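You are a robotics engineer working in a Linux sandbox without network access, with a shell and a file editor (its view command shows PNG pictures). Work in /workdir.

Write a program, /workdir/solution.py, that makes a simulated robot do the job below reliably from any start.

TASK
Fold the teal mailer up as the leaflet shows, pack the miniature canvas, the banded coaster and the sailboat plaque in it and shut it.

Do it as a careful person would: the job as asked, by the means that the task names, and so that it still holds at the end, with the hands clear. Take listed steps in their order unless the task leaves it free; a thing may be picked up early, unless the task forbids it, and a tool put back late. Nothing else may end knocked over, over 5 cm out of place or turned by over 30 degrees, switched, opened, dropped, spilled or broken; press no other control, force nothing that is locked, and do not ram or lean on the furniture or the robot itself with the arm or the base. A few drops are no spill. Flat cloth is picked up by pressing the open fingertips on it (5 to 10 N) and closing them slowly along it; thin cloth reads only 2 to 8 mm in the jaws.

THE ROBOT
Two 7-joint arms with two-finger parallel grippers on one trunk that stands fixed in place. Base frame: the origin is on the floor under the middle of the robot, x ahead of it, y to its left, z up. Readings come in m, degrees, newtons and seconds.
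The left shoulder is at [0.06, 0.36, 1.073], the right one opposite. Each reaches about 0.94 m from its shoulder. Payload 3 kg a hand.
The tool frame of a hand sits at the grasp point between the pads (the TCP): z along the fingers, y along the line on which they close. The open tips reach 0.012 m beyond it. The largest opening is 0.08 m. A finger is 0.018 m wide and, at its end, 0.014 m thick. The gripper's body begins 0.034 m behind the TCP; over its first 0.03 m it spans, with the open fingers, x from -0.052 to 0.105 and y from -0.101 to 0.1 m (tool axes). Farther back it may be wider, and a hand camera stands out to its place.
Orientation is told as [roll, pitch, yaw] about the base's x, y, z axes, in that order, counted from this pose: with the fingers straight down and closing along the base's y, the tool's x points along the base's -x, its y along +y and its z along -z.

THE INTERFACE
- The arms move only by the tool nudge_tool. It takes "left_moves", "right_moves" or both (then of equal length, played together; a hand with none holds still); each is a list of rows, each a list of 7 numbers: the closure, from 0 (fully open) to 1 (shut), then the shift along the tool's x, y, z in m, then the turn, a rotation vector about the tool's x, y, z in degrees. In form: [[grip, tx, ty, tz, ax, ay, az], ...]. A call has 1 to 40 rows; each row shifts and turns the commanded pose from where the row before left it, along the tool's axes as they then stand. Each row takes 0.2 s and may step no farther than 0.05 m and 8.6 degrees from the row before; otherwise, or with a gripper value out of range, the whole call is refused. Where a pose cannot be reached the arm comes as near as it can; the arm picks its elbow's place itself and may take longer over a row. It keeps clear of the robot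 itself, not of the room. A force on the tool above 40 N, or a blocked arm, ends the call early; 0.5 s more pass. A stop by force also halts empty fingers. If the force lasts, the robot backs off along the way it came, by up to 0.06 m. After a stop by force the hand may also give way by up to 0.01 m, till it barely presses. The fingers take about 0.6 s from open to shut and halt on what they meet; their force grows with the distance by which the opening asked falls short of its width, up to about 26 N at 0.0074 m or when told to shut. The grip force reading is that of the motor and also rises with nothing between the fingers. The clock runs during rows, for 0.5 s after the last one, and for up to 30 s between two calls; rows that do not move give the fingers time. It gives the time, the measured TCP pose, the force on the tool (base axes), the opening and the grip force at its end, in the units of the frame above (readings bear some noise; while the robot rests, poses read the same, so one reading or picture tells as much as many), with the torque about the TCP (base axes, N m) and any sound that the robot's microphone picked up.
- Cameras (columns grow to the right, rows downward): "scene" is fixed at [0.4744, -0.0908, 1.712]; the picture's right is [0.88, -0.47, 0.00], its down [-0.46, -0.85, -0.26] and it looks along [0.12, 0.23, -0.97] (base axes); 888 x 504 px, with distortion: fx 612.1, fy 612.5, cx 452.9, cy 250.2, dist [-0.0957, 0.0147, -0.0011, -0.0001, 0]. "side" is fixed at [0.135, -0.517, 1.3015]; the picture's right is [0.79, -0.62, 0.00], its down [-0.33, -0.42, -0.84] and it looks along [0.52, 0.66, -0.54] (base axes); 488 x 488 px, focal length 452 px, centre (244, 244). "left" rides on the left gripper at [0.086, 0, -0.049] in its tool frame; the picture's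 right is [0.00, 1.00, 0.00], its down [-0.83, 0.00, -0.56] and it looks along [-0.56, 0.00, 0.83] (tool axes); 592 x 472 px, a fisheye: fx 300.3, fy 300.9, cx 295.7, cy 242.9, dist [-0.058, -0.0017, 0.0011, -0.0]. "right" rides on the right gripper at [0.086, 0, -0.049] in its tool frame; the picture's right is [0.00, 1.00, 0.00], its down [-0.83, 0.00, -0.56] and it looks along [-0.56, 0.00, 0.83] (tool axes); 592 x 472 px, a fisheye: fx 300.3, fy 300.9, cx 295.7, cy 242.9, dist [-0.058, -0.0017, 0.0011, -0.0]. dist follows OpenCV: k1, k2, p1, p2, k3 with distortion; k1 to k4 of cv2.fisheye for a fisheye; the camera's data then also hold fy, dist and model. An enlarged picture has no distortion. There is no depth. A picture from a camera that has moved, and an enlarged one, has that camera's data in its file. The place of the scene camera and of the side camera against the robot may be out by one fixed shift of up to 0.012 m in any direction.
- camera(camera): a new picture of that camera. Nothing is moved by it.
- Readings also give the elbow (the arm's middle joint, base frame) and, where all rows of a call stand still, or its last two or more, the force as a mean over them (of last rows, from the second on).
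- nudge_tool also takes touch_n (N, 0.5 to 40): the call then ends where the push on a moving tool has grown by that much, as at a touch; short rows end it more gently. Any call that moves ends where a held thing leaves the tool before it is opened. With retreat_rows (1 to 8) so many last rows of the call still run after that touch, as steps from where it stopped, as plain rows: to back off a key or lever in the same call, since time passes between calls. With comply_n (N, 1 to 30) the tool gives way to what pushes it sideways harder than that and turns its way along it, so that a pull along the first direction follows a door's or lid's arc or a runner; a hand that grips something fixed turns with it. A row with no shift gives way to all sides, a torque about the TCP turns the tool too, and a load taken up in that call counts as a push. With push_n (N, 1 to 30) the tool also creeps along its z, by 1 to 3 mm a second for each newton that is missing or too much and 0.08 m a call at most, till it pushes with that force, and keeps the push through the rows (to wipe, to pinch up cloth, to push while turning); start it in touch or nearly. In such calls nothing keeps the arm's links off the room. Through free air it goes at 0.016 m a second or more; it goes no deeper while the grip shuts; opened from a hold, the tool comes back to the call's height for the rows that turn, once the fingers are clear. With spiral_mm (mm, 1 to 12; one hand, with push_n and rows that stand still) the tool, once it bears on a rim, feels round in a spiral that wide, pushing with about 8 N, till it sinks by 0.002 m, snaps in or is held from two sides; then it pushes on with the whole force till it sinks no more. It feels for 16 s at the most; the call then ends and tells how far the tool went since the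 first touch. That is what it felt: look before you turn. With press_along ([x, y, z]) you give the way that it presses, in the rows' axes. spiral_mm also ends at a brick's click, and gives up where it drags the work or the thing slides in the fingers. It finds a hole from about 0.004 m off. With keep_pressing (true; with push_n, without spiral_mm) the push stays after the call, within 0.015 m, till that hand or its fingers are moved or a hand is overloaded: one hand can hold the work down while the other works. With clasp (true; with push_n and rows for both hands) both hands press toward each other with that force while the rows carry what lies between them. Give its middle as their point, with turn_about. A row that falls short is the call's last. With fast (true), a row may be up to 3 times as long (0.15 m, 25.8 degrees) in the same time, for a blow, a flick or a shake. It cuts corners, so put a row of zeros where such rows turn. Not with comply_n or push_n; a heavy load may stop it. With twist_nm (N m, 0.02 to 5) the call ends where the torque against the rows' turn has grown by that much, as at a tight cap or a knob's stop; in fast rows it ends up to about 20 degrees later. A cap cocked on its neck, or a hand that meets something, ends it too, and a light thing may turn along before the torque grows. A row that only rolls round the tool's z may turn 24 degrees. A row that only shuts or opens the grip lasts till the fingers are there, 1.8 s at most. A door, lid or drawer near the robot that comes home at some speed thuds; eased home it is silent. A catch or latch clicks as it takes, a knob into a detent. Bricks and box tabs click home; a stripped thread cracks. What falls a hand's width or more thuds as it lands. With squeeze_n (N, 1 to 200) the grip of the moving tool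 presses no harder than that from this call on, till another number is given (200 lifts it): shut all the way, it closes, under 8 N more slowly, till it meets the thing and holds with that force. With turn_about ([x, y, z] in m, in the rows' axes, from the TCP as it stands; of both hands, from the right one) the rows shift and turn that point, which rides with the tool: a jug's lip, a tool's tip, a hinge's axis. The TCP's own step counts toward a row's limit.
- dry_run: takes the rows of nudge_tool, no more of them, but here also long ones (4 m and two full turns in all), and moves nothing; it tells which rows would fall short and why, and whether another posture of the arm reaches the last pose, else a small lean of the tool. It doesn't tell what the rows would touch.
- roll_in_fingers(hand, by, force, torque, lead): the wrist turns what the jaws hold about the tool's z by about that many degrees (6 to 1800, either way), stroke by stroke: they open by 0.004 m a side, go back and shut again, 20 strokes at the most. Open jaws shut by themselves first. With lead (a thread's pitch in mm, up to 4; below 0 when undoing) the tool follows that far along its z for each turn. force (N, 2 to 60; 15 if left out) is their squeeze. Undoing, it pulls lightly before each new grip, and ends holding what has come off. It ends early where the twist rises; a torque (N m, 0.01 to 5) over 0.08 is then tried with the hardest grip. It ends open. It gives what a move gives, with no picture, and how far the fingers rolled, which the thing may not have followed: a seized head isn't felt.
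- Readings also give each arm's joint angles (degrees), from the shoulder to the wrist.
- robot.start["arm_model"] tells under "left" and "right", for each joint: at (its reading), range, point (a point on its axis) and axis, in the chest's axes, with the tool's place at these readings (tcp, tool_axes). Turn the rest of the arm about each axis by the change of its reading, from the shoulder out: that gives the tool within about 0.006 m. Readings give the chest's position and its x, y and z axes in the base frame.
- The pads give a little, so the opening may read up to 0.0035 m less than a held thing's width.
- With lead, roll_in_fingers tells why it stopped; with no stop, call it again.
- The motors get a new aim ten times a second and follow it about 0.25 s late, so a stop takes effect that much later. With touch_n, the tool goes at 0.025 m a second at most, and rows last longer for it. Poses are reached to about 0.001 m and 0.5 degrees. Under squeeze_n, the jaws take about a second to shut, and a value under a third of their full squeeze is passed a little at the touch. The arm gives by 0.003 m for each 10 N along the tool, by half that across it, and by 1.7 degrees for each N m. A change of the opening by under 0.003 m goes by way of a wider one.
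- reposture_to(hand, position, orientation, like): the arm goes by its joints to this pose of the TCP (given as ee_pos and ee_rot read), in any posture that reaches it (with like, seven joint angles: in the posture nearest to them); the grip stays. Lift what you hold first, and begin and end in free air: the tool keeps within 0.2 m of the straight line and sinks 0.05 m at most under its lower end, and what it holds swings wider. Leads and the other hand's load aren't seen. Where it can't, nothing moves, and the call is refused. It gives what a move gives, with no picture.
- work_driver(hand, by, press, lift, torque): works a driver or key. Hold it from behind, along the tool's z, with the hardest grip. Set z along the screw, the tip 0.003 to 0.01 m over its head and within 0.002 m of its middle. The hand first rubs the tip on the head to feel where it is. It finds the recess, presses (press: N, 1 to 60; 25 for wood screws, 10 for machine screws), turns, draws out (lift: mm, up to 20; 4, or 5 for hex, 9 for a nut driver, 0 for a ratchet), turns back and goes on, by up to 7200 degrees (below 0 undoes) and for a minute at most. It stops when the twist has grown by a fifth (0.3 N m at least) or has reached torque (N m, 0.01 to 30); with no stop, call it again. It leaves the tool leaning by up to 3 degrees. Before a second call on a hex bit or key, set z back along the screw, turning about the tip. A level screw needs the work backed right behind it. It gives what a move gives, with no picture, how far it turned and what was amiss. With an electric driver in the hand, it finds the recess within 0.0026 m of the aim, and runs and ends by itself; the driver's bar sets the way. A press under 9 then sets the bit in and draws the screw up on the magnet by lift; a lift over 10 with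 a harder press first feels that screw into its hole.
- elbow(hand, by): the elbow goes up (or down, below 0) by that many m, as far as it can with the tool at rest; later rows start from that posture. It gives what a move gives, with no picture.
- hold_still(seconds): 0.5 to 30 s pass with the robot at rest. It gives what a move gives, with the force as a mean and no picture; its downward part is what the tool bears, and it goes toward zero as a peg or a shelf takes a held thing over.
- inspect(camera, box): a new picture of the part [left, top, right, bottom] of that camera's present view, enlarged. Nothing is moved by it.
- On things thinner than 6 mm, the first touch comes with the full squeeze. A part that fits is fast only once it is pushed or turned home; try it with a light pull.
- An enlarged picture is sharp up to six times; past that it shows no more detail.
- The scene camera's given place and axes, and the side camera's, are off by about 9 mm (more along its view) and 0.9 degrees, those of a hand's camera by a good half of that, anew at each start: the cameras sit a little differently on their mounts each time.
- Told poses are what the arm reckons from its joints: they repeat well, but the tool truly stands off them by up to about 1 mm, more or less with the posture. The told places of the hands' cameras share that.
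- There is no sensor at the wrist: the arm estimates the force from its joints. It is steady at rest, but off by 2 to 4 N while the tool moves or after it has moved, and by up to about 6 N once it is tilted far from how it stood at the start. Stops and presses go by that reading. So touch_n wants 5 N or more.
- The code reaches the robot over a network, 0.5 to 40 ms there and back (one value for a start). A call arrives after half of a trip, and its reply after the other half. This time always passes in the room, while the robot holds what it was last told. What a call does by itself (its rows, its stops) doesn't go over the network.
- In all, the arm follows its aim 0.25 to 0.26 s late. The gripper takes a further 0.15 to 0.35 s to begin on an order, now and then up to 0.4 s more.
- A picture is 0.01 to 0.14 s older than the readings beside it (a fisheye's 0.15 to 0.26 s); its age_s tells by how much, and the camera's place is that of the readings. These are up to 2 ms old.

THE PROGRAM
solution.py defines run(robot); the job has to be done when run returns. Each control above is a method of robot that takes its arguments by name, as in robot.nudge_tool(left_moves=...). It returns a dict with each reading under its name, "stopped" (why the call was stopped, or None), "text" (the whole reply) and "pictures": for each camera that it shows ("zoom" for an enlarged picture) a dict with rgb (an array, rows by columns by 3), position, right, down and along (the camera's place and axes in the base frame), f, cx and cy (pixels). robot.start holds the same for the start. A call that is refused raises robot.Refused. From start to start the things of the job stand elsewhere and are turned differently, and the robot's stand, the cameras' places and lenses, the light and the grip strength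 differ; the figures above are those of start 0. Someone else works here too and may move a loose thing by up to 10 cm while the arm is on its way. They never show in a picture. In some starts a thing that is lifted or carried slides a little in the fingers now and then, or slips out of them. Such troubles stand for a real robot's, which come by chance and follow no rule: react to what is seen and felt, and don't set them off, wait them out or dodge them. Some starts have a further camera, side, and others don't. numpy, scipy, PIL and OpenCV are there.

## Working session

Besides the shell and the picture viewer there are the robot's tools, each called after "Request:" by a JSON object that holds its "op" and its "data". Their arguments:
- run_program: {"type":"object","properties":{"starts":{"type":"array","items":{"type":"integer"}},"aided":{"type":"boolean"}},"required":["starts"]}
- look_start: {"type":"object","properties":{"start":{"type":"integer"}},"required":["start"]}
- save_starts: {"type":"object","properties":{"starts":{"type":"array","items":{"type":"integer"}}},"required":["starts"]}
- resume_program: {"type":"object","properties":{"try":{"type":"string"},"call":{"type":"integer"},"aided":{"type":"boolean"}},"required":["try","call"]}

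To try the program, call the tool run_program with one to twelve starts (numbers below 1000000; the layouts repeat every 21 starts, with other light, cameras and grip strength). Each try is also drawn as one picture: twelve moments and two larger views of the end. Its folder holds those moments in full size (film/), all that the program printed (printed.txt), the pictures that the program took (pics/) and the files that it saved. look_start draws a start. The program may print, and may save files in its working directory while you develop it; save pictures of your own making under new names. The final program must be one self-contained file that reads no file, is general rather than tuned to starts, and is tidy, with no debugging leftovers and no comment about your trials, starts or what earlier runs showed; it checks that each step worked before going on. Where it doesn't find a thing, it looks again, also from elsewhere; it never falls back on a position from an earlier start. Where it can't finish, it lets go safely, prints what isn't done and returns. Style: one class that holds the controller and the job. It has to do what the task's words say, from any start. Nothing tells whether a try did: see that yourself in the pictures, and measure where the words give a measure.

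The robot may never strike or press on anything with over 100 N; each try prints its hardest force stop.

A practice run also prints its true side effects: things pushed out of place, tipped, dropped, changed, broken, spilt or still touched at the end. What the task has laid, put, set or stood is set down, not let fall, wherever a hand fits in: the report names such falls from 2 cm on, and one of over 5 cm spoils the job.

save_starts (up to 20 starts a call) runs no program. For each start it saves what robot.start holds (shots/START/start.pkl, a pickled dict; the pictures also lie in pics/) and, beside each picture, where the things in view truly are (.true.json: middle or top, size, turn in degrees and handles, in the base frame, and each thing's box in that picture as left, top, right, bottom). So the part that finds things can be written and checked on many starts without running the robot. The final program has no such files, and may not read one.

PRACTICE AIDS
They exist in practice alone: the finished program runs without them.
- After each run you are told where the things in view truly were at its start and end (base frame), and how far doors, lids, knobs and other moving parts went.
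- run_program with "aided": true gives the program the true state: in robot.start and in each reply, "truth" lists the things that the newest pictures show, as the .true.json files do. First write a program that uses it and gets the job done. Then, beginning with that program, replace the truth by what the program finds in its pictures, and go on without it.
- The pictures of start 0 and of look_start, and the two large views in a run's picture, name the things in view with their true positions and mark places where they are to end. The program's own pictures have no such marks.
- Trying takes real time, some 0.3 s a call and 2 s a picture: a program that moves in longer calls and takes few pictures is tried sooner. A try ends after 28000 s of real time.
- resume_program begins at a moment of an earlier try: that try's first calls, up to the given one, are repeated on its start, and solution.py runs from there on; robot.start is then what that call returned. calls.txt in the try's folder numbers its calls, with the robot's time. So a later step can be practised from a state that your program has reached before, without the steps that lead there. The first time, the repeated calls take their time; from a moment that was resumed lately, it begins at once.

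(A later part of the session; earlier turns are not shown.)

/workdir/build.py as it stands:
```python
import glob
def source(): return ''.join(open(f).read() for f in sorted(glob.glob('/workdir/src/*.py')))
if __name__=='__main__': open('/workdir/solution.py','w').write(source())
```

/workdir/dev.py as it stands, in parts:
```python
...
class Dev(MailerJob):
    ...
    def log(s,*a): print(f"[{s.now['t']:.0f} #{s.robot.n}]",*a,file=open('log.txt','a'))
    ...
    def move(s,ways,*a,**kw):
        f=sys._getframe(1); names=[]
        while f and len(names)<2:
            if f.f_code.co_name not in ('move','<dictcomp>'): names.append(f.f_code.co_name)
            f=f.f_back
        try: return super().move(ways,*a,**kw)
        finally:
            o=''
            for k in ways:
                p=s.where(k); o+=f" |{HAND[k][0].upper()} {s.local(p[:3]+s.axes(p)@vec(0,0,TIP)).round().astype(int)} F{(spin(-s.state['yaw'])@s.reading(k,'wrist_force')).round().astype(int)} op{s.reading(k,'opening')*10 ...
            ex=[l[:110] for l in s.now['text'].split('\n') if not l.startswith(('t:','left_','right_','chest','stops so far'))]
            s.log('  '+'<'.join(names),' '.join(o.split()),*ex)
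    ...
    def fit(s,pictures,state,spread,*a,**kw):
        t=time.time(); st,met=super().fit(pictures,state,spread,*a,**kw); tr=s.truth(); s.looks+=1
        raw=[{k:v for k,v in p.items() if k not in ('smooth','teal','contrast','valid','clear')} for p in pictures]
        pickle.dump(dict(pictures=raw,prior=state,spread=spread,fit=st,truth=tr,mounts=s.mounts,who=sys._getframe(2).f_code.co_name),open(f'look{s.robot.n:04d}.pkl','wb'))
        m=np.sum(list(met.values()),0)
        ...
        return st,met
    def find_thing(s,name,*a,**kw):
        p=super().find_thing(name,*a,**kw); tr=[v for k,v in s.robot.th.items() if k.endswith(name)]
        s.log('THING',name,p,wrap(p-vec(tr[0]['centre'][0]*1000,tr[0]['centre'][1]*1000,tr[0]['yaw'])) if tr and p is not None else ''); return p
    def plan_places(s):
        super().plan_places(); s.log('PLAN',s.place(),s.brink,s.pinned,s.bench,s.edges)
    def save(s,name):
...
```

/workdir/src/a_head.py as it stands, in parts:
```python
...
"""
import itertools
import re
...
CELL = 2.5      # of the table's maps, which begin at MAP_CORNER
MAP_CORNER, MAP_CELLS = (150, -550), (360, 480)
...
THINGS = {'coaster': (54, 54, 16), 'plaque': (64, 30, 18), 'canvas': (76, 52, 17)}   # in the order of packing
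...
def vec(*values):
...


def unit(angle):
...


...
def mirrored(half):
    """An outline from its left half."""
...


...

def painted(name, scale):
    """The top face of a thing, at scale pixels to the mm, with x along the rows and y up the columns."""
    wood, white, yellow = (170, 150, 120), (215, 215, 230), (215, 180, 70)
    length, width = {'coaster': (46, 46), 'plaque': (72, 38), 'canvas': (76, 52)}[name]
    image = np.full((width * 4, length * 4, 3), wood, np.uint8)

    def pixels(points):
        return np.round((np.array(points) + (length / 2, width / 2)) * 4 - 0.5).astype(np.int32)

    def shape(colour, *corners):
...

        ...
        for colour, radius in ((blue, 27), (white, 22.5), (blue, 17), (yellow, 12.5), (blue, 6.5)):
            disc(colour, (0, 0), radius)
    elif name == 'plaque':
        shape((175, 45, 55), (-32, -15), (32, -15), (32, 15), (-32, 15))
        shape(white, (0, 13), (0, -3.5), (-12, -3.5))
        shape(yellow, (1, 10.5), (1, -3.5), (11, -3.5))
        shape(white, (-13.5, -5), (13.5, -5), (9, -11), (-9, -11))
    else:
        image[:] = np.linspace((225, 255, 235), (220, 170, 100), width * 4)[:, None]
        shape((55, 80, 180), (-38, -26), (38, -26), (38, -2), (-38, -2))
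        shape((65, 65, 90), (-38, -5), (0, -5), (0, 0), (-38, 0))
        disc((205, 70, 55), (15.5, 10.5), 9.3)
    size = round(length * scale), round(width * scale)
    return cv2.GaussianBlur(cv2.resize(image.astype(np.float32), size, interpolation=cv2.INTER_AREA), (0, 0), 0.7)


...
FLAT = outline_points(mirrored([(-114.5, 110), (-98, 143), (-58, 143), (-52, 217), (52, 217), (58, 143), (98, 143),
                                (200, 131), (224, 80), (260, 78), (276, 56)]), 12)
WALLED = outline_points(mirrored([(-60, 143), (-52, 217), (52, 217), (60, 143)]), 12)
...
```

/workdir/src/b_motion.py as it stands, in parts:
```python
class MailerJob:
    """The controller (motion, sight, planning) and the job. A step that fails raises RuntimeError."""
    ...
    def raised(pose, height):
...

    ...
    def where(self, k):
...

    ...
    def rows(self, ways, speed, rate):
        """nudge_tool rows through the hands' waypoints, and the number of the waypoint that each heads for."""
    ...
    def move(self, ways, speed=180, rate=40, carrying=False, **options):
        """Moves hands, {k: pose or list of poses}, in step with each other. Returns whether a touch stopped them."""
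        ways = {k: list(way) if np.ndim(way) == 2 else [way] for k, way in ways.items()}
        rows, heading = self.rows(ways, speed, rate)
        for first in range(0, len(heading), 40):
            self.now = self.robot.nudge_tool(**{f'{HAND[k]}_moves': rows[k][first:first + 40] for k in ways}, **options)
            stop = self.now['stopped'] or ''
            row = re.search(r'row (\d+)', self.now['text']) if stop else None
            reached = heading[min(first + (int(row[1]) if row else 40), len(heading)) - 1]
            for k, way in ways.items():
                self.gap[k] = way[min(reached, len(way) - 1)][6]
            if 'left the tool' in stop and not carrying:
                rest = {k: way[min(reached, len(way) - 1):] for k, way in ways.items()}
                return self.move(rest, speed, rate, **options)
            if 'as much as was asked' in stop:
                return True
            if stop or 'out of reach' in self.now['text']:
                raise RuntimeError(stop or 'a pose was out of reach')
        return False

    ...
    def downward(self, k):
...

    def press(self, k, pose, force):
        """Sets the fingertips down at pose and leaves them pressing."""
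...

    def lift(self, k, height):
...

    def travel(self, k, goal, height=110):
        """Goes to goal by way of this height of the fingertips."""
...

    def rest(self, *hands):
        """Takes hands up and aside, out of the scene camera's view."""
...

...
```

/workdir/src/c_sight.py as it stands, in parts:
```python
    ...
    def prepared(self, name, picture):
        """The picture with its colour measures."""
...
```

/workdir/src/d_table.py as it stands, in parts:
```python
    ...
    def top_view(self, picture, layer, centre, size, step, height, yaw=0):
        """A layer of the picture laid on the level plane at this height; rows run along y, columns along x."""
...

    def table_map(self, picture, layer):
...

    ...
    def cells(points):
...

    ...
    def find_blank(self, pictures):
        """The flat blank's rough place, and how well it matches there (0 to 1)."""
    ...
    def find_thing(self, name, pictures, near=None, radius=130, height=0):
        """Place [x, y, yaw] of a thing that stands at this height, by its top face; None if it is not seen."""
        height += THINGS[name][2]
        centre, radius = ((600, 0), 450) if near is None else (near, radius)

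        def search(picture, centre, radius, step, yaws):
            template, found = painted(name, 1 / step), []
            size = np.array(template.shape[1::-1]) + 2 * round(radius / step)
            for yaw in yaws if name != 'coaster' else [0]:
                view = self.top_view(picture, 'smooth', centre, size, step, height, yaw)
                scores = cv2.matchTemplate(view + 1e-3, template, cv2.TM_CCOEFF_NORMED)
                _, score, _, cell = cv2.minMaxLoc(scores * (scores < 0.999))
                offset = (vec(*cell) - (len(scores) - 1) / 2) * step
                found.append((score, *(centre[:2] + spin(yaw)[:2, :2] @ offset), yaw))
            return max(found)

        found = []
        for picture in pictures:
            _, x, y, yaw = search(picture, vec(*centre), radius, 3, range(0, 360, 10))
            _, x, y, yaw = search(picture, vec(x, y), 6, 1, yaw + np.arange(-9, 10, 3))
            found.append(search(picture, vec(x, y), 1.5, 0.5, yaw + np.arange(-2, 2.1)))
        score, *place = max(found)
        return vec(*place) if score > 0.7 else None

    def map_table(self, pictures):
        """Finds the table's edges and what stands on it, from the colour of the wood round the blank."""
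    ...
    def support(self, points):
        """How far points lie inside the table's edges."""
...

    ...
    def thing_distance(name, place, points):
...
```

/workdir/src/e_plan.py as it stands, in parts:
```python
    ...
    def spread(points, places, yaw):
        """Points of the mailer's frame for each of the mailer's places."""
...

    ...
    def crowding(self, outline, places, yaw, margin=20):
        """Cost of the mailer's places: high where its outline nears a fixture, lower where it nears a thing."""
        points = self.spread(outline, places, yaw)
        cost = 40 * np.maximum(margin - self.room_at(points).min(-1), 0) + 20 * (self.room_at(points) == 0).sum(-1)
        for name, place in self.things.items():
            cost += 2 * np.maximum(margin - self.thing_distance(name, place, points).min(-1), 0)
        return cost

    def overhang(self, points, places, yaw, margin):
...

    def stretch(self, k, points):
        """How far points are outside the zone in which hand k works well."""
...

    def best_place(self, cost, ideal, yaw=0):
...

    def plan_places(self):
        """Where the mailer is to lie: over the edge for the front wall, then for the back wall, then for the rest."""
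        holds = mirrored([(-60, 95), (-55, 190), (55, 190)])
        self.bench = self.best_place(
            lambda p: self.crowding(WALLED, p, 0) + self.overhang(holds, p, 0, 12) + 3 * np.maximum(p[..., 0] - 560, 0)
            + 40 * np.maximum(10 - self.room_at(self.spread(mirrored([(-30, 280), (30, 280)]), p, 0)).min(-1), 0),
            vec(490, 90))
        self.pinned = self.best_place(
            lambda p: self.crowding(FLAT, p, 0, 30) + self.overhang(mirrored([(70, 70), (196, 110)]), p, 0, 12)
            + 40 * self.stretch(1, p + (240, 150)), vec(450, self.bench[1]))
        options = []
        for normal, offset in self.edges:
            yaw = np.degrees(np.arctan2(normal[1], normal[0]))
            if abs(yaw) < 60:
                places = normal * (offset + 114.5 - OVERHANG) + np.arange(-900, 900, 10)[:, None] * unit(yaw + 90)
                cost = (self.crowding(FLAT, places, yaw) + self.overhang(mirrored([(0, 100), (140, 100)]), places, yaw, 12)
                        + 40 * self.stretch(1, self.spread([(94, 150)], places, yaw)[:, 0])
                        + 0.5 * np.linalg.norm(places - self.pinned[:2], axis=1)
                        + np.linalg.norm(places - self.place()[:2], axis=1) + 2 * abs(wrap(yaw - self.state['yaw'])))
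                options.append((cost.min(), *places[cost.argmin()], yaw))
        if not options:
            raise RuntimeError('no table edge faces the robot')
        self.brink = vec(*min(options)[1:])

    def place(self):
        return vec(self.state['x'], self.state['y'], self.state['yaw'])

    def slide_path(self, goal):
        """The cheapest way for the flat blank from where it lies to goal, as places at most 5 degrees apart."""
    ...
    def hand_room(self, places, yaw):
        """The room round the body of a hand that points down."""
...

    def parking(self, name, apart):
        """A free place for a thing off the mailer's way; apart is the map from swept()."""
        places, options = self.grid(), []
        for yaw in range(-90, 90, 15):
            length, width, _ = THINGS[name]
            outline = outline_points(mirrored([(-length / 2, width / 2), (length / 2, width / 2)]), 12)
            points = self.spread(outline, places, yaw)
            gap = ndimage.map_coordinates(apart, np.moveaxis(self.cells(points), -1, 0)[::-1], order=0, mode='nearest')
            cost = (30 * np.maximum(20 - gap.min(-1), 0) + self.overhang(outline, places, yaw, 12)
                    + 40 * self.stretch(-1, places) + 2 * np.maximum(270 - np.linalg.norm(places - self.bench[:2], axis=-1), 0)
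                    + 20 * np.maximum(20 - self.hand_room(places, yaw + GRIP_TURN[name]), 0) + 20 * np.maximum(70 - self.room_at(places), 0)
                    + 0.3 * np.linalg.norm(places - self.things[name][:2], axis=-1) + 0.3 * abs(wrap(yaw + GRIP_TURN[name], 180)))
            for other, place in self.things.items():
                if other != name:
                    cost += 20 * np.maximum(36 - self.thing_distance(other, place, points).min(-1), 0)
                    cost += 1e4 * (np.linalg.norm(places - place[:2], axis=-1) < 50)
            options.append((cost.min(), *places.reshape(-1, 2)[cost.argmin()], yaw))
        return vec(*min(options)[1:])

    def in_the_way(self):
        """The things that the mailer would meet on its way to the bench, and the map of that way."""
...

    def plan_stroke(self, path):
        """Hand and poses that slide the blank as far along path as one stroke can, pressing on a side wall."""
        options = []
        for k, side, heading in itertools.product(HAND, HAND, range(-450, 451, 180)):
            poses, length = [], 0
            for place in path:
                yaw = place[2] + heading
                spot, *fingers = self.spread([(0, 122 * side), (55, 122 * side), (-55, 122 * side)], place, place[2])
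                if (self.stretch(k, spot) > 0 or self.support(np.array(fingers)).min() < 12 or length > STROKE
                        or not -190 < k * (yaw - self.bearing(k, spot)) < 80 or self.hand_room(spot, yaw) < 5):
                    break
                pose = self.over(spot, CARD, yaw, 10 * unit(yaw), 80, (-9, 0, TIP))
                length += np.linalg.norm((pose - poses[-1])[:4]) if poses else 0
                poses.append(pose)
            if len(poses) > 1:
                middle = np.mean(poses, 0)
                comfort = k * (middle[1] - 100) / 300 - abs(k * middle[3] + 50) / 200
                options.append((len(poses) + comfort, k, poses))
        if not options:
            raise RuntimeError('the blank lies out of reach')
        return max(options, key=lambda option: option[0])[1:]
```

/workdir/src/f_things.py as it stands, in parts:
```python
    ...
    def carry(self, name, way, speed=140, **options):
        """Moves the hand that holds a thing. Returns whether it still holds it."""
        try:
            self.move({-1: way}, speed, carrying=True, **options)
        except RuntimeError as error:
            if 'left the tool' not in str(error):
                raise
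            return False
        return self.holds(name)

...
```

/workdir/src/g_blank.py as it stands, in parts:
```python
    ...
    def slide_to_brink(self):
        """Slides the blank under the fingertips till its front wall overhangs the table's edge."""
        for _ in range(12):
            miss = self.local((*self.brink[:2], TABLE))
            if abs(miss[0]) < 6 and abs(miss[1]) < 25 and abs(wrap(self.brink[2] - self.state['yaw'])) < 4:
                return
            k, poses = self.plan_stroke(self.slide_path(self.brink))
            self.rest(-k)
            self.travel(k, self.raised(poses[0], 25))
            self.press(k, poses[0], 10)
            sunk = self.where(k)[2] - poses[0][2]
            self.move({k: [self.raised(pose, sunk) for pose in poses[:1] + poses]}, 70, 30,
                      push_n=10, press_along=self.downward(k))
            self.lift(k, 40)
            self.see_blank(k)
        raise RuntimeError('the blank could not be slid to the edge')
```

```bash
cd /workdir; python3 - <<'E'
p='src/a_head.py'; s=open(p).read()
a=s.index("def painted"); b=s.index("    def pixels(points)")
s=s[:a]+'''def details(image, step):
    """Brightness and two colour differences of a picture with step mm to the pixel, less their broad shading."""
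    image = image.astype(np.float32) @ np.float32([[1, 1, 1], [1, -1, 0], [0, 1, -1]]).T
    margin = round(24 / step)
    return cv2.split((image - cv2.GaussianBlur(image, (0, 0), 12 / step))[margin:-margin, margin:-margin])


def painted(name, step):
    """The top face of a thing on the wood, at step mm to the pixel, with x along the rows."""
    wood, white, yellow = (190, 165, 130), (215, 215, 230), (215, 180, 70)
    length, width = {'coaster': (96, 96), 'plaque': (120, 87), 'canvas': (135, 111)}[name]
    image = np.full((width * 4, length * 4, 3), wood, np.uint8)

'''+s[b:]
s=s.replace('''        image[:] = np.linspace((225, 255, 235), (220, 170, 100), width * 4)[:, None]
''','''        for y in range(26):
            shape((222 - y // 10, 212 - 1.6 * y, 167 - 2.6 * y), (-38, y - 2), (38, y - 2), (38, 26), (-38, 26))
''')
s=s.replace("size = round(length * scale), round(width * scale)","size = round(length / step), round(width / step)")
open(p,'w').write(s)
p='src/d_table.py'; s=open(p).read()
a=s.index("            template, found = painted"); b=s.index("                _, score, _, cell = cv2.minMaxLoc(scores")
s=s[:a]+'''            face, found = painted(name, step), []
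            size = np.array(face.shape[1::-1]) + 2 * round(radius / step)
            for yaw in yaws if name != 'coaster' else [0]:
                view = self.top_view(picture, 'smooth', centre, size, step, height, yaw)
                scores = np.mean([cv2.matchTemplate(seen, wanted, cv2.TM_CCOEFF_NORMED)
                                  for seen, wanted in zip(details(view, step), details(face, step))], 0)
'''+s[b:]
s=s.replace("(scores < 0.999)","(scores < 0.99)").replace("return vec(*place) if score > 0.7 else None","self.score = score\n        return vec(*place) if score > 0.66 else None")
open(p,'w').write(s)
p='src/e_plan.py'; s=open(p).read()
s=s.replace("""        points = self.spread(outline, places, yaw)
        cost = 40 * np.maximum(margin - self.room_at""","""        points = self.spread(np.vstack([outline, outline[::3] * 0.7, outline[::6] * 0.4]), places, yaw)
        cost = 40 * np.maximum(margin - self.room_at""")
s=s.replace("cost += 2 * np.maximum(margin - self.thing_distance(name, place, points).min(-1), 0)","cost += 7 * np.maximum(16 - self.thing_distance(name, place, points).min(-1), 0)")
s=s.replace("3 * np.maximum(p[..., 0] - 560, 0)","np.maximum(p[..., 0] - 560, 0)")
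s=s.replace("cost += 20 * np.maximum(36 - self.thing_distance(other","cost += 60 * np.maximum(30 - self.thing_distance(other")
open(p,'w').write(s)
s=open('dev.py').read(); s=s.replace("s.log('THING',name,p,","s.log('THING',name,round(s.score,2),p,"); open('dev.py','w').write(s)
E
cat > t.py <<'E'
import pickle,json,types,dev,sys
from dev import *
ims=[]
for n in map(int,sys.argv[1:]):
    st=pickle.load(open(f'shots/{n}/start.pkl','rb')); s=MailerJob(types.SimpleNamespace(start=st))
    P=[s.prepared(c,st['pictures'][c]) for c in ('left','right','scene')]; th={}
    import glob
    for f in glob.glob(f'shots/{n}/pics/*.true.json'):
        j=json.load(open(f)); th.update({t['name']:t for t in (j if isinstance(j,list) else j.get('things',j.get('truth')))})
    s.state,sc=s.find_blank(P); s.state,_=s.fit(P,s.state,dict(x=15,y=15,yaw=5),True); o=f'{n} {sc:.2f}'
    for nme in THINGS:
        tr=[v for k,v in th.items() if k.endswith(nme)]; p=s.find_thing(nme,P[1:]); 
        if tr: s.things[nme]=t=vec(tr[0]['centre'][0]*1000,tr[0]['centre'][1]*1000,tr[0]['yaw'])
        o+=f" {s.score:.2f}:{np.linalg.norm((p-t)[:2]):.0f}" if p is not None and tr else f' {s.score:.2f}:-'
    s.map_table(P); im=s.table_map(P[-1],'smooth').astype(np.uint8).copy(); im[s.room==0]//=np.array([1,4,4],np.uint8)
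    pl=np.stack(np.meshgrid(*map(np.arange,MAP_CELLS)),-1)*CELL+MAP_CORNER; im[abs(s.support(pl))<1.5]=(0,255,0)
    s.plan_places(); path=s.slide_path(s.brink); names,ap=s.in_the_way(); print(o,s.brink.round(),s.pinned,s.bench,names)
    for nme in names: s.things[nme]=p=s.parking(nme,ap); cv2.polylines(im,[np.round(s.cells(s.spread(mirrored([(-THINGS[nme][0]/2,THINGS[nme][1]/2),(THINGS[nme][0]/2,THINGS[nme][1]/2)]),p,p[2]))).astype(np.int32)],True,(0,0,0),2)
    for o,p,c in [(FLAT,p,(255,255,255)) for p in path[::6]]+[(FLAT,s.brink,(255,255,0)),(FLAT,s.pinned,(255,0,255)),(WALLED,s.bench,(0,0,255))]:
        cv2.polylines(im,[np.round(s.cells(s.spread(o,p,p[2]))).astype(np.int32)],True,c,1)
    ims.append(im.transpose(1,0,2)[::-1,::-1][20:,:440])
cv2.imwrite('v/a.png',np.vstack([np.hstack(ims[:3]),np.hstack(ims[3:6])])[...,::-1])
E
python3 t.py 5 15 18 2 14 10 0 1 3 4 6 7 8 9 12 13 16 17 19 20
```

```text
5 0.92 0.93:4 0.76:3 0.86:1 [612.  99. -44.] [440.  20.   0.] [670.  10.   0.] ['coaster', 'plaque']
15 0.96 0.93:5 0.75:5 0.86:5 [592. 148. -44.] [550. 130.   0.] [670.  80.   0.] ['plaque']
18 0.94 0.92:0 0.00:- 0.84:2 [635. 189. -44.] [430.  50.   0.] [640.  50.   0.] ['coaster', 'plaque', 'canvas']
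2 0.94 0.92:2 0.76:2 0.84:3 [466. 120.   0.] [450. 120.   0.] [460. 120.   0.] []
14 0.94 0.85:2 0.78:3 0.88:1 [364. 130.   0.] [420. 110.   0.] [490.  90.   0.] []
10 0.90 0.89:3 0.78:2 0.86:3 [364. 160.   0.] [440. 160.   0.] [440. 160.   0.] ['coaster']
0 0.90 0.90:2 0.00:- 0.85:4 [466. 140.   0.] [450. 120.   0.] [470. 120.   0.] []
1 0.92 0.88:3 0.77:3 0.83:4 [369. 130.   0.] [440. 140.   0.] [450. 140.   0.] []
3 0.88 0.83:3 0.79:3 0.86:3 [416. 130.   0.] [450. 130.   0.] [480. 120.   0.] []
4 0.93 0.86:2 0.75:3 0.86:2 [366. 170.   0.] [370. 170.   0.] [500. 100.   0.] []
6 0.94 0.75:4 0.00:- 0.88:4 [414. 110.   0.] [450.  90.   0.] [490.  90.   0.] []
7 0.93 0.79:2 0.81:3 0.84:2 [366. 143.   0.] [440. 140.   0.] [440. 130.   0.] ['coaster']
8 0.93 0.89:3 0.77:1 0.85:5 [466. 170.   0.] [450. 130.   0.] [490. 130.   0.] []
9 0.92 0.93:3 0.75:3 0.84:1 [366. 150.   0.] [440. 150.   0.] [440. 150.   0.] []
12 0.95 0.92:3 0.77:4 0.85:4 [414. 180.   0.] [470. 170.   0.] [520. 140.   0.] []
13 0.93 0.83:3 0.75:5 0.83:3 [466. 150.   0.] [450. 140.   0.] [490. 140.   0.] []
16 0.91 0.88:4 0.78:4 0.86:2 [412. 150.   0.] [400. 140.   0.] [490.  90.   0.] []
17 0.91 0.91:1 0.00:- 0.86:3 [366. 170.   0.] [450. 110.   0.] [490.  90.   0.] ['coaster']
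19 0.95 0.89:9 0.79:9 0.86:8 [576. 130.   0.] [450. 120.   0.] [570. 120.   0.] []
20 0.93 0.87:1 0.77:4 0.85:3 [366. 160.   0.] [450. 140.   0.] [460. 130.   0.] []
```

View /workdir/v/a.png

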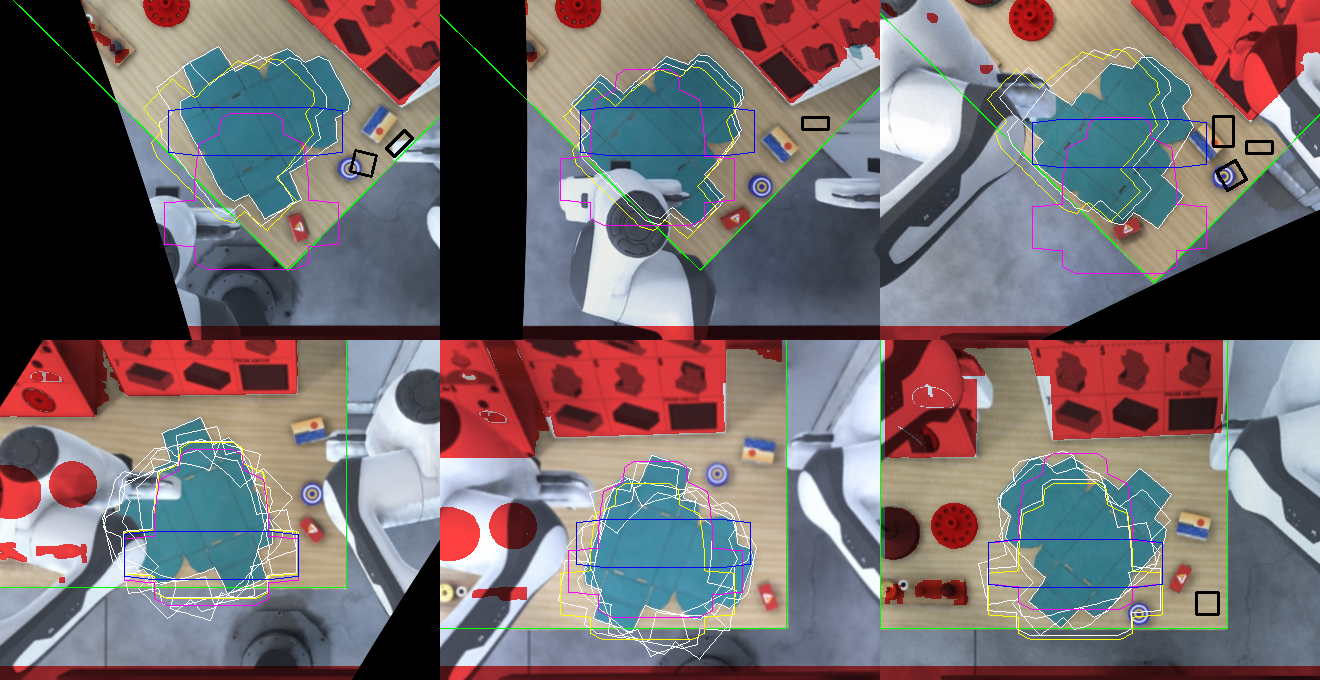

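```bash
cd /workdir; python3 - <<'E'
p='src/e_plan.py'; s=open(p).read()
a=s.index("        self.pinned = self.best_place("); b=s.index("        options = []\n        for normal")
s=s[:a]+s[b:]
s=s.replace("0.5 * np.linalg.norm(places - self.pinned[:2], axis=1)","0.5 * np.linalg.norm(places - self.bench[:2], axis=1)")
s=s.replace("""        self.brink = vec(*min(options)[1:])
""","""        self.brink = vec(*min(options)[1:])
        self.pinned = self.best_place(
            lambda p: self.crowding(FLAT, p, 0) + self.overhang(mirrored([(0, 50), (70, 70), (196, 110)]), p, 0, 12)
            + 40 * self.stretch(1, p + (240, 150)) + 20 * np.maximum(10 - self.hand_room(p + (215, 110), 180), 0), self.brink)
""")
open(p,'w').write(s)
p='src/g_blank.py'; s=open(p).read()
a=s.index("            k, poses = self.plan_stroke"); b=s.index("            self.lift(k, 40)")
s=s[:a]+'''            k, poses = self.plan_stroke(self.slide_path(self.brink))
            creep = (poses[-1] - poses[max(len(poses) - 12, 0)]) * vec(1, 1, 0, 1, 0, 0, 0)
            poses.append(poses[-1] + creep * min(0.3, 15 / (np.linalg.norm(creep) + 1e-9)))
            self.rest(-k)
            self.travel(k, self.raised(poses[0], 25))
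            self.press(k, poses[0], 9)
            sunk = self.where(k)[2] - poses[0][2]
            with contextlib.suppress(Blocked):
                self.move({k: [self.raised(pose, sunk) for pose in poses[:1] + poses]}, 55, 25,
                          push_n=9, press_along=self.downward(k))
'''+s[b:]
open(p,'w').write(s)
p='src/e_plan.py'; s=open(p).read(); s=s.replace("10 * unit(yaw), 80,","16 * unit(yaw), 80,"); open(p,'w').write(s)
p='src/a_head.py'; s=open(p).read(); s=s.replace("import itertools","import contextlib\nimport itertools"); s+='''

class Blocked(RuntimeError):
    """A move ended before its goal."""
'''; open(p,'w').write(s)
p='src/b_motion.py'; s=open(p).read(); s=s.replace("raise RuntimeError(stop or","raise Blocked(stop or"); open(p,'w').write(s)
p='src/f_things.py'; s=open(p).read(); s=s.replace("except RuntimeError as error","except Blocked as error"); open(p,'w').write(s)
s=open('dev.py').read(); s=s.replace("('t:','left_','right_','chest','stops so far')","('t:','left_','right_','chest','stops so far','left joints','right joints')").replace("ex=[l[:110] for","ex=[l.replace('the force on the tool','F')[:75] for").replace("s.bench,s.edges)","s.bench)"); open('dev.py','w').write(s)
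E
python3 t.py 5 15 18 19 4 10 16 | cut -c1-140
```

```text
5 0.92 0.93:4 0.76:3 0.86:1 [612.  99. -44.] [570. 100.   0.] [670.  10.   0.] ['coaster', 'plaque']
15 0.96 0.93:5 0.75:5 0.86:5 [599. 155. -44.] [570. 150.   0.] [670.  80.   0.] []
18 0.94 0.92:0 0.00:- 0.84:2 [635. 189. -44.] [570. 170.   0.] [640.  50.   0.] ['plaque', 'canvas']
19 0.95 0.89:9 0.79:9 0.86:8 [576. 120.   0.] [570. 120.   0.] [570. 120.   0.] []
4 0.93 0.86:2 0.75:3 0.86:2 [366. 170.   0.] [370. 170.   0.] [500. 100.   0.] []
10 0.90 0.89:3 0.78:2 0.86:3 [364. 160.   0.] [420. 190.   0.] [440. 160.   0.] ['coaster']
16 0.91 0.88:4 0.78:4 0.86:2 [412. 150.   0.] [410. 150.   0.] [490.  90.   0.] []
```

Request:
{"op": "run_program", "data": {"starts": [5,16,14], "aided": true}}

```text
start 5: the program ran to its end; ended at 95 s after 67 calls; force stops 0; side effects: none; picture: runs/095_start5/film.png
truly, at the start (base frame, m): teal mailer middle [0.668, 0.042, 0.741], turned -152.0 degrees; miniature canvas middle [0.689, -0.295, 0.748], turned 144.0 degrees; teal mailer inside top [0.67, 0.038, 0.743], turned -152.0 degrees; banded coaster middle [0.58, -0.223, 0.748], turned -61.0 degrees; sailboat plaque middle [0.435, -0.096, 0.749], turned 19.0 degrees; teal mailer right lid wing middle [0.658, -0.157, 0.741], turned to 0.0 degrees (shut 90.0, open 0.0); teal mailer tuck flap middle [0.787, -0.178, 0.741], turned to -0.0 degrees (shut 90.0, open 0.0); teal mailer right back ear middle [0.607, -0.087, 0.741], turned to 0.0 degrees (shut 90.0, open 0.0); teal mailer lid middle [0.749, -0.107, 0.741], turned to -0.0 degrees (shut 90.0, open 0.0); teal mailer right front ear middle [0.527, 0.061, 0.741], turned to -0.0 degrees (shut 90.0, open 0.0); teal mailer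 front wall middle [0.628, 0.117, 0.741], turned to 0.0 degrees (shut 90.0, open 0.0); mailer leaflet middle [0.944, -0.266, 0.873], turned -133.0 degrees; teal mailer right inner wall middle [0.504, -0.047, 0.741], turned to 0.0 degrees (shut 90.0, open 0.0); teal mailer back wall middle [0.709, -0.033, 0.741], turned to -0.0 degrees (shut 90.0, open 0.0); teal mailer right wall top middle [0.532, -0.032, 0.741], turned to 0.0 degrees (shut 90.0, open 0.0); teal mailer right outer wall middle [0.56, -0.016, 0.741], turned to -0.0 degrees (shut 90.0, open 0.0)
truly, at the end (base frame, m): teal mailer middle [0.609, 0.084, 0.742], turned -136.0 degrees; miniature canvas middle [0.689, -0.295, 0.748], turned 144.0 degrees; teal mailer inside top [0.612, 0.081, 0.743], turned -136.0 degrees; banded coaster middle [0.58, -0.223, 0.748], turned -61.0 degrees; sailboat plaque middle [0.42, -0.1, 0.749], turned -60.0 degrees; teal mailer right back ear middle [0.586, -0.056, 0.742], turned to 0.1 degrees (shut 90.0, open 0.0); teal mailer right lid wing middle [0.654, -0.11, 0.742], turned to 0.0 degrees (shut 90.0, open 0.0); teal mailer right outer wall middle [0.521, -0.001, 0.742], turned to 0.0 degrees (shut 90.0, open 0.0); teal mailer right wall top middle [0.498, -0.024, 0.742], turned to 0.4 degrees (shut 90.0, open 0.0); teal mailer right inner wall middle [0.475, -0.046, 0.742], turned to -0.0 degrees (shut 90.0, open 0.0); teal mailer back wall middle [0.669, 0.023, 0.741], turned to 0.0 degrees (shut 90.0, open 0.0); teal mailer lid middle [0.727, -0.037, 0.742], turned to 0.0 degrees (shut 90.0, open 0.0); teal mailer tuck flap middle [0.783, -0.095, 0.742], turned to 0.0 degrees (shut 90.0, open 0.0); teal mailer right front ear middle [0.468, 0.065, 0.742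], turned to 0.1 degrees (shut 90.0, open 0.0); teal mailer left lid wing middle [0.802, 0.034, 0.742], turned to 0.0 degrees (shut 90.0, open 0.0); teal mailer front wall middle [0.55, 0.145, 0.742], turned to 0.1 degrees (shut 90.0, open 0.0)
truly, parts that move: teal mailer right lid wing turns from 90 (shut) to 0 (open) degrees: 0 at the start, 0 to 0 on the way, 0 at the end; teal mailer tuck flap turns from 90 (shut) to 0 (open) degrees: -0 at the start, -0 to -0 on the way, 0 at the end; teal mailer right back ear turns from 90 (shut) to 0 (open) degrees: 0 at the start, 0 to 0.1 on the way, 0.1 at the end; teal mailer lid turns from 90 (shut) to 0 (open) degrees: -0 at the start, -0 to -0 on the way, 0 at the end; teal mailer right front ear turns from 90 (shut) to 0 (open) degrees: -0 at the start, -0 to 0.1 on the way, 0.1 at the end; teal mailer front wall turns from 90 (shut) to 0 (open) degrees: 0 at the start, 0 to 0.1 on the way, 0.1 at the end; teal mailer right inner wall turns from 90 (shut) to 0 (open) degrees: 0 at the start, 0 to 0 on the way, -0 at the end; teal mailer back wall turns from 90 (shut) to 0 (open) degrees: -0 at the start, -0 to -0 on the way, 0 at the end
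OK 95

start 16: the program ran to its end; ended at 145 s after 82 calls; force stops 0; side effects: none; picture: runs/095_start16/film.png
truly, at the start (base frame, m): teal mailer middle [0.505, 0.123, 0.741], turned 40.0 degrees; miniature canvas middle [0.73, 0.046, 0.748], turned 128.0 degrees; teal mailer inside top [0.502, 0.126, 0.743], turned 40.0 degrees; banded coaster middle [0.589, -0.121, 0.748], turned 90.0 degrees; sailboat plaque middle [0.608, -0.039, 0.749], turned 149.0 degrees; teal mailer right back ear middle [0.538, 0.261, 0.741], turned to 0.0 degrees (shut 90.0, open 0.0); teal mailer right wall top middle [0.623, 0.223, 0.741], turned to 0.0 degrees (shut 90.0, open 0.0); teal mailer right outer wall middle [0.598, 0.202, 0.741], turned to -0.0 degrees (shut 90.0, open 0.0); teal mailer right inner wall middle [0.647, 0.243, 0.741], turned to 0.0 degrees (shut 90.0, open 0.0); teal mailer right lid wing middle [0.474, 0.32, 0.741], turned to 0.0 degrees (shut 90.0, open 0.0); teal mailer right front ear middle [0.647, 0.133, 0.741], turned to -0.0 degrees (shut 90.0, open 0.0); teal mailer back wall middle [0.45, 0.189, 0.741], turned to -0.0 degrees (shut 90.0, open 0.0); teal mailer left front ear middle [0.471, -0.015, 0.741], turned to -0.0 degrees (shut 90.0, open 0.0); teal mailer lid middle [0.396, 0.253, 0.741], turned to -0.0 degrees (shut 90.0, open 0.0); teal mailer front wall middle [0.56, 0.058, 0.741], turned to 0.0 degrees (shut 90.0, open 0.0); teal mailer tuck flap middle [0.344, 0.314, 0.741], turned to -0.0 degrees (shut 90.0, open 0.0)
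truly, at the end (base frame, m): teal mailer middle [0.417, 0.15, 0.742], turned -90.0 degrees; miniature canvas middle [0.73, 0.046, 0.748], turned 128.0 degrees; teal mailer inside top [0.421, 0.15, 0.743], turned -90.0 degrees; banded coaster middle [0.589, -0.121, 0.748], turned 90.0 degrees; sailboat plaque middle [0.608, -0.039, 0.749], turned 149.0 degrees; teal mailer left outer wall middle [0.416, 0.273, 0.742], turned to -0.0 degrees (shut 90.0, open 0.0); teal mailer left wall top middle [0.416, 0.305, 0.742], turned to 0.5 degrees (shut 90.0, open 0.0); teal mailer left inner wall middle [0.416, 0.337, 0.742], turned to 0.0 degrees (shut 90.0, open 0.0); teal mailer left front ear middle [0.332, 0.265, 0.742], turned to 0.1 degrees (shut 90.0, open 0.0); teal mailer left back ear middle [0.5, 0.266, 0.742], turned to 0.1 degrees (shut 90.0, open 0.0); teal mailer front wall middle [0.332, 0.15, 0.742], turned to 0.1 degrees (shut 90.0, open 0.0); teal mailer back wall middle [0.503, 0.151, 0.742], turned to 0.0 degrees (shut 90.0, open 0.0); teal mailer left lid wing middle [0.587, 0.255, 0.742], turned to 0.0 degrees (shut 90.0, open 0.0); top knob middle [0.42, 0.514, 0.76], turned -90.0 degrees; teal mailer lid middle [0.586, 0.151, 0.742], turned to 0.0 degrees (shut 90.0, open 0.0); teal mailer right outer wall middle [0.418, 0.028, 0.742], turned to 0.0 degrees (shut 90.0, open 0.0)
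truly, parts that move: teal mailer right back ear turns from 90 (shut) to 0 (open) degrees: 0 at the start, 0 to 0.1 on the way, 0.1 at the end; teal mailer right wall top turns from 90 (shut) to 0 (open) degrees: 0 at the start, 0 to 0.5 on the way, 0.5 at the end; teal mailer right outer wall turns from 90 (shut) to 0 (open) degrees: -0 at the start, -0 to -0 on the way, 0 at the end; teal mailer right inner wall turns from 90 (shut) to 0 (open) degrees: 0 at the start, 0 to 0 on the way, -0 at the end; teal mailer right lid wing turns from 90 (shut) to 0 (open) degrees: 0 at the start, 0 to 0.1 on the way, 0.1 at the end; teal mailer right front ear turns from 90 (shut) to 0 (open) degrees: -0 at the start, -0 to 0.1 on the way, 0 at the end; teal mailer back wall turns from 90 (shut) to 0 (open) degrees: -0 at the start, -0 to -0 on the way, 0 at the end; teal mailer left front ear turns from 90 (shut) to 0 (open) degrees: -0 at the start, -0 to 0.1 on the way, 0.1 at the end
OK 145

start 14: the program ran to its end; ended at 125 s after 70 calls; force stops 0; side effects: none; picture: runs/095_start14/film.png
truly, at the start (base frame, m): teal mailer middle [0.491, 0.142, 0.741], turned 160.0 degrees; miniature canvas middle [0.716, -0.147, 0.748], turned 81.0 degrees; teal mailer inside top [0.49, 0.138, 0.743], turned 160.0 degrees; banded coaster middle [0.659, -0.045, 0.748], turned 147.0 degrees; sailboat plaque middle [0.357, -0.169, 0.749], turned -159.0 degrees; teal mailer front wall middle [0.52, 0.222, 0.741], turned to 0.0 degrees (shut 90.0, open 0.0); teal mailer right front ear middle [0.411, 0.259, 0.741], turned to -0.0 degrees (shut 90.0, open 0.0); teal mailer left front ear middle [0.628, 0.182, 0.741], turned to -0.0 degrees (shut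 90.0, open 0.0); teal mailer right outer wall middle [0.376, 0.183, 0.741], turned to -0.0 degrees (shut 90.0, open 0.0); teal mailer left lid wing middle [0.531, -0.054, 0.741], turned to 0.0 degrees (shut 90.0, open 0.0); teal mailer right wall top middle [0.345, 0.194, 0.741], turned to 0.0 degrees (shut 90.0, open 0.0); teal mailer left outer wall middle [0.607, 0.1, 0.741], turned to -0.0 degrees (shut 90.0, open 0.0); teal mailer tuck flap middle [0.407, -0.094, 0.741], turned to -0.0 degrees (shut 90.0, open 0.0); teal mailer right inner wall middle [0.315, 0.204, 0.741], turned to 0.0 degrees (shut 90.0, open 0.0); teal mailer back wall middle [0.462, 0.061, 0.741], turned to -0.0 degrees (shut 90.0, open 0.0); holed disc middle [0.535, 0.459, 0.75], turned -90.0 degrees
truly, at the end (base frame, m): teal mailer middle [0.366, 0.12, 0.742], turned -92.0 degrees; miniature canvas middle [0.716, -0.147, 0.748], turned 81.0 degrees; teal mailer inside top [0.37, 0.12, 0.743], turned -92.0 degrees; banded coaster middle [0.659, -0.045, 0.748], turned 147.0 degrees; sailboat plaque middle [0.357, -0.169, 0.749], turned -159.0 degrees; teal mailer left outer wall middle [0.37, 0.243, 0.741], turned to -0.0 degrees (shut 90.0, open 0.0); teal mailer left wall top middle [0.371, 0.275, 0.742], turned to 0.5 degrees (shut 90.0, open 0.0); teal mailer left inner wall middle [0.372, 0.307, 0.742], turned to -0.0 degrees (shut 90.0, open 0.0); teal mailer left front ear middle [0.286, 0.237, 0.742], turned to 0.1 degrees (shut 90.0, open 0.0); teal mailer left back ear middle [0.454, 0.232, 0.742], turned to 0.1 degrees (shut 90.0, open 0.0); teal mailer front wall middle [0.281, 0.123, 0.742], turned to 0.0 degrees (shut 90.0, open 0.0); teal mailer back wall middle [0.452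, 0.118, 0.741], turned to 0.0 degrees (shut 90.0, open 0.0); teal mailer left lid wing middle [0.54, 0.218, 0.742], turned to 0.1 degrees (shut 90.0, open 0.0); top knob middle [0.37, 0.464, 0.76], turned -90.0 degrees; teal mailer lid middle [0.536, 0.115, 0.741], turned to 0.0 degrees (shut 90.0, open 0.0); teal mailer right outer wall middle [0.363, -0.002, 0.742], turned to 0.0 degrees (shut 90.0, open 0.0)
truly, parts that move: teal mailer front wall turns from 90 (shut) to 0 (open) degrees: 0 at the start, 0 to 0.1 on the way, 0 at the end; teal mailer right front ear turns from 90 (shut) to 0 (open) degrees: -0 at the start, -0 to -0 on the way, 0 at the end; teal mailer left front ear turns from 90 (shut) to 0 (open) degrees: -0 at the start, -0 to 0.1 on the way, 0.1 at the end; teal mailer right outer wall turns from 90 (shut) to 0 (open) degrees: -0 at the start, -0 to -0 on the way, 0 at the end; teal mailer left lid wing turns from 90 (shut) to 0 (open) degrees: 0 at the start, 0 to 0.1 on the way, 0.1 at the end; teal mailer right wall top turns from 90 (shut) to 0 (open) degrees: 0 at the start, 0 to 0 on the way, 0 at the end; teal mailer left outer wall turns from 90 (shut) to 0 (open) degrees: -0 at the start, -0 to -0 on the way, -0 at the end; teal mailer tuck flap turns from 90 (shut) to 0 (open) degrees: -0 at the start, -0 to -0 on the way, -0 at the end
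OK 124
```

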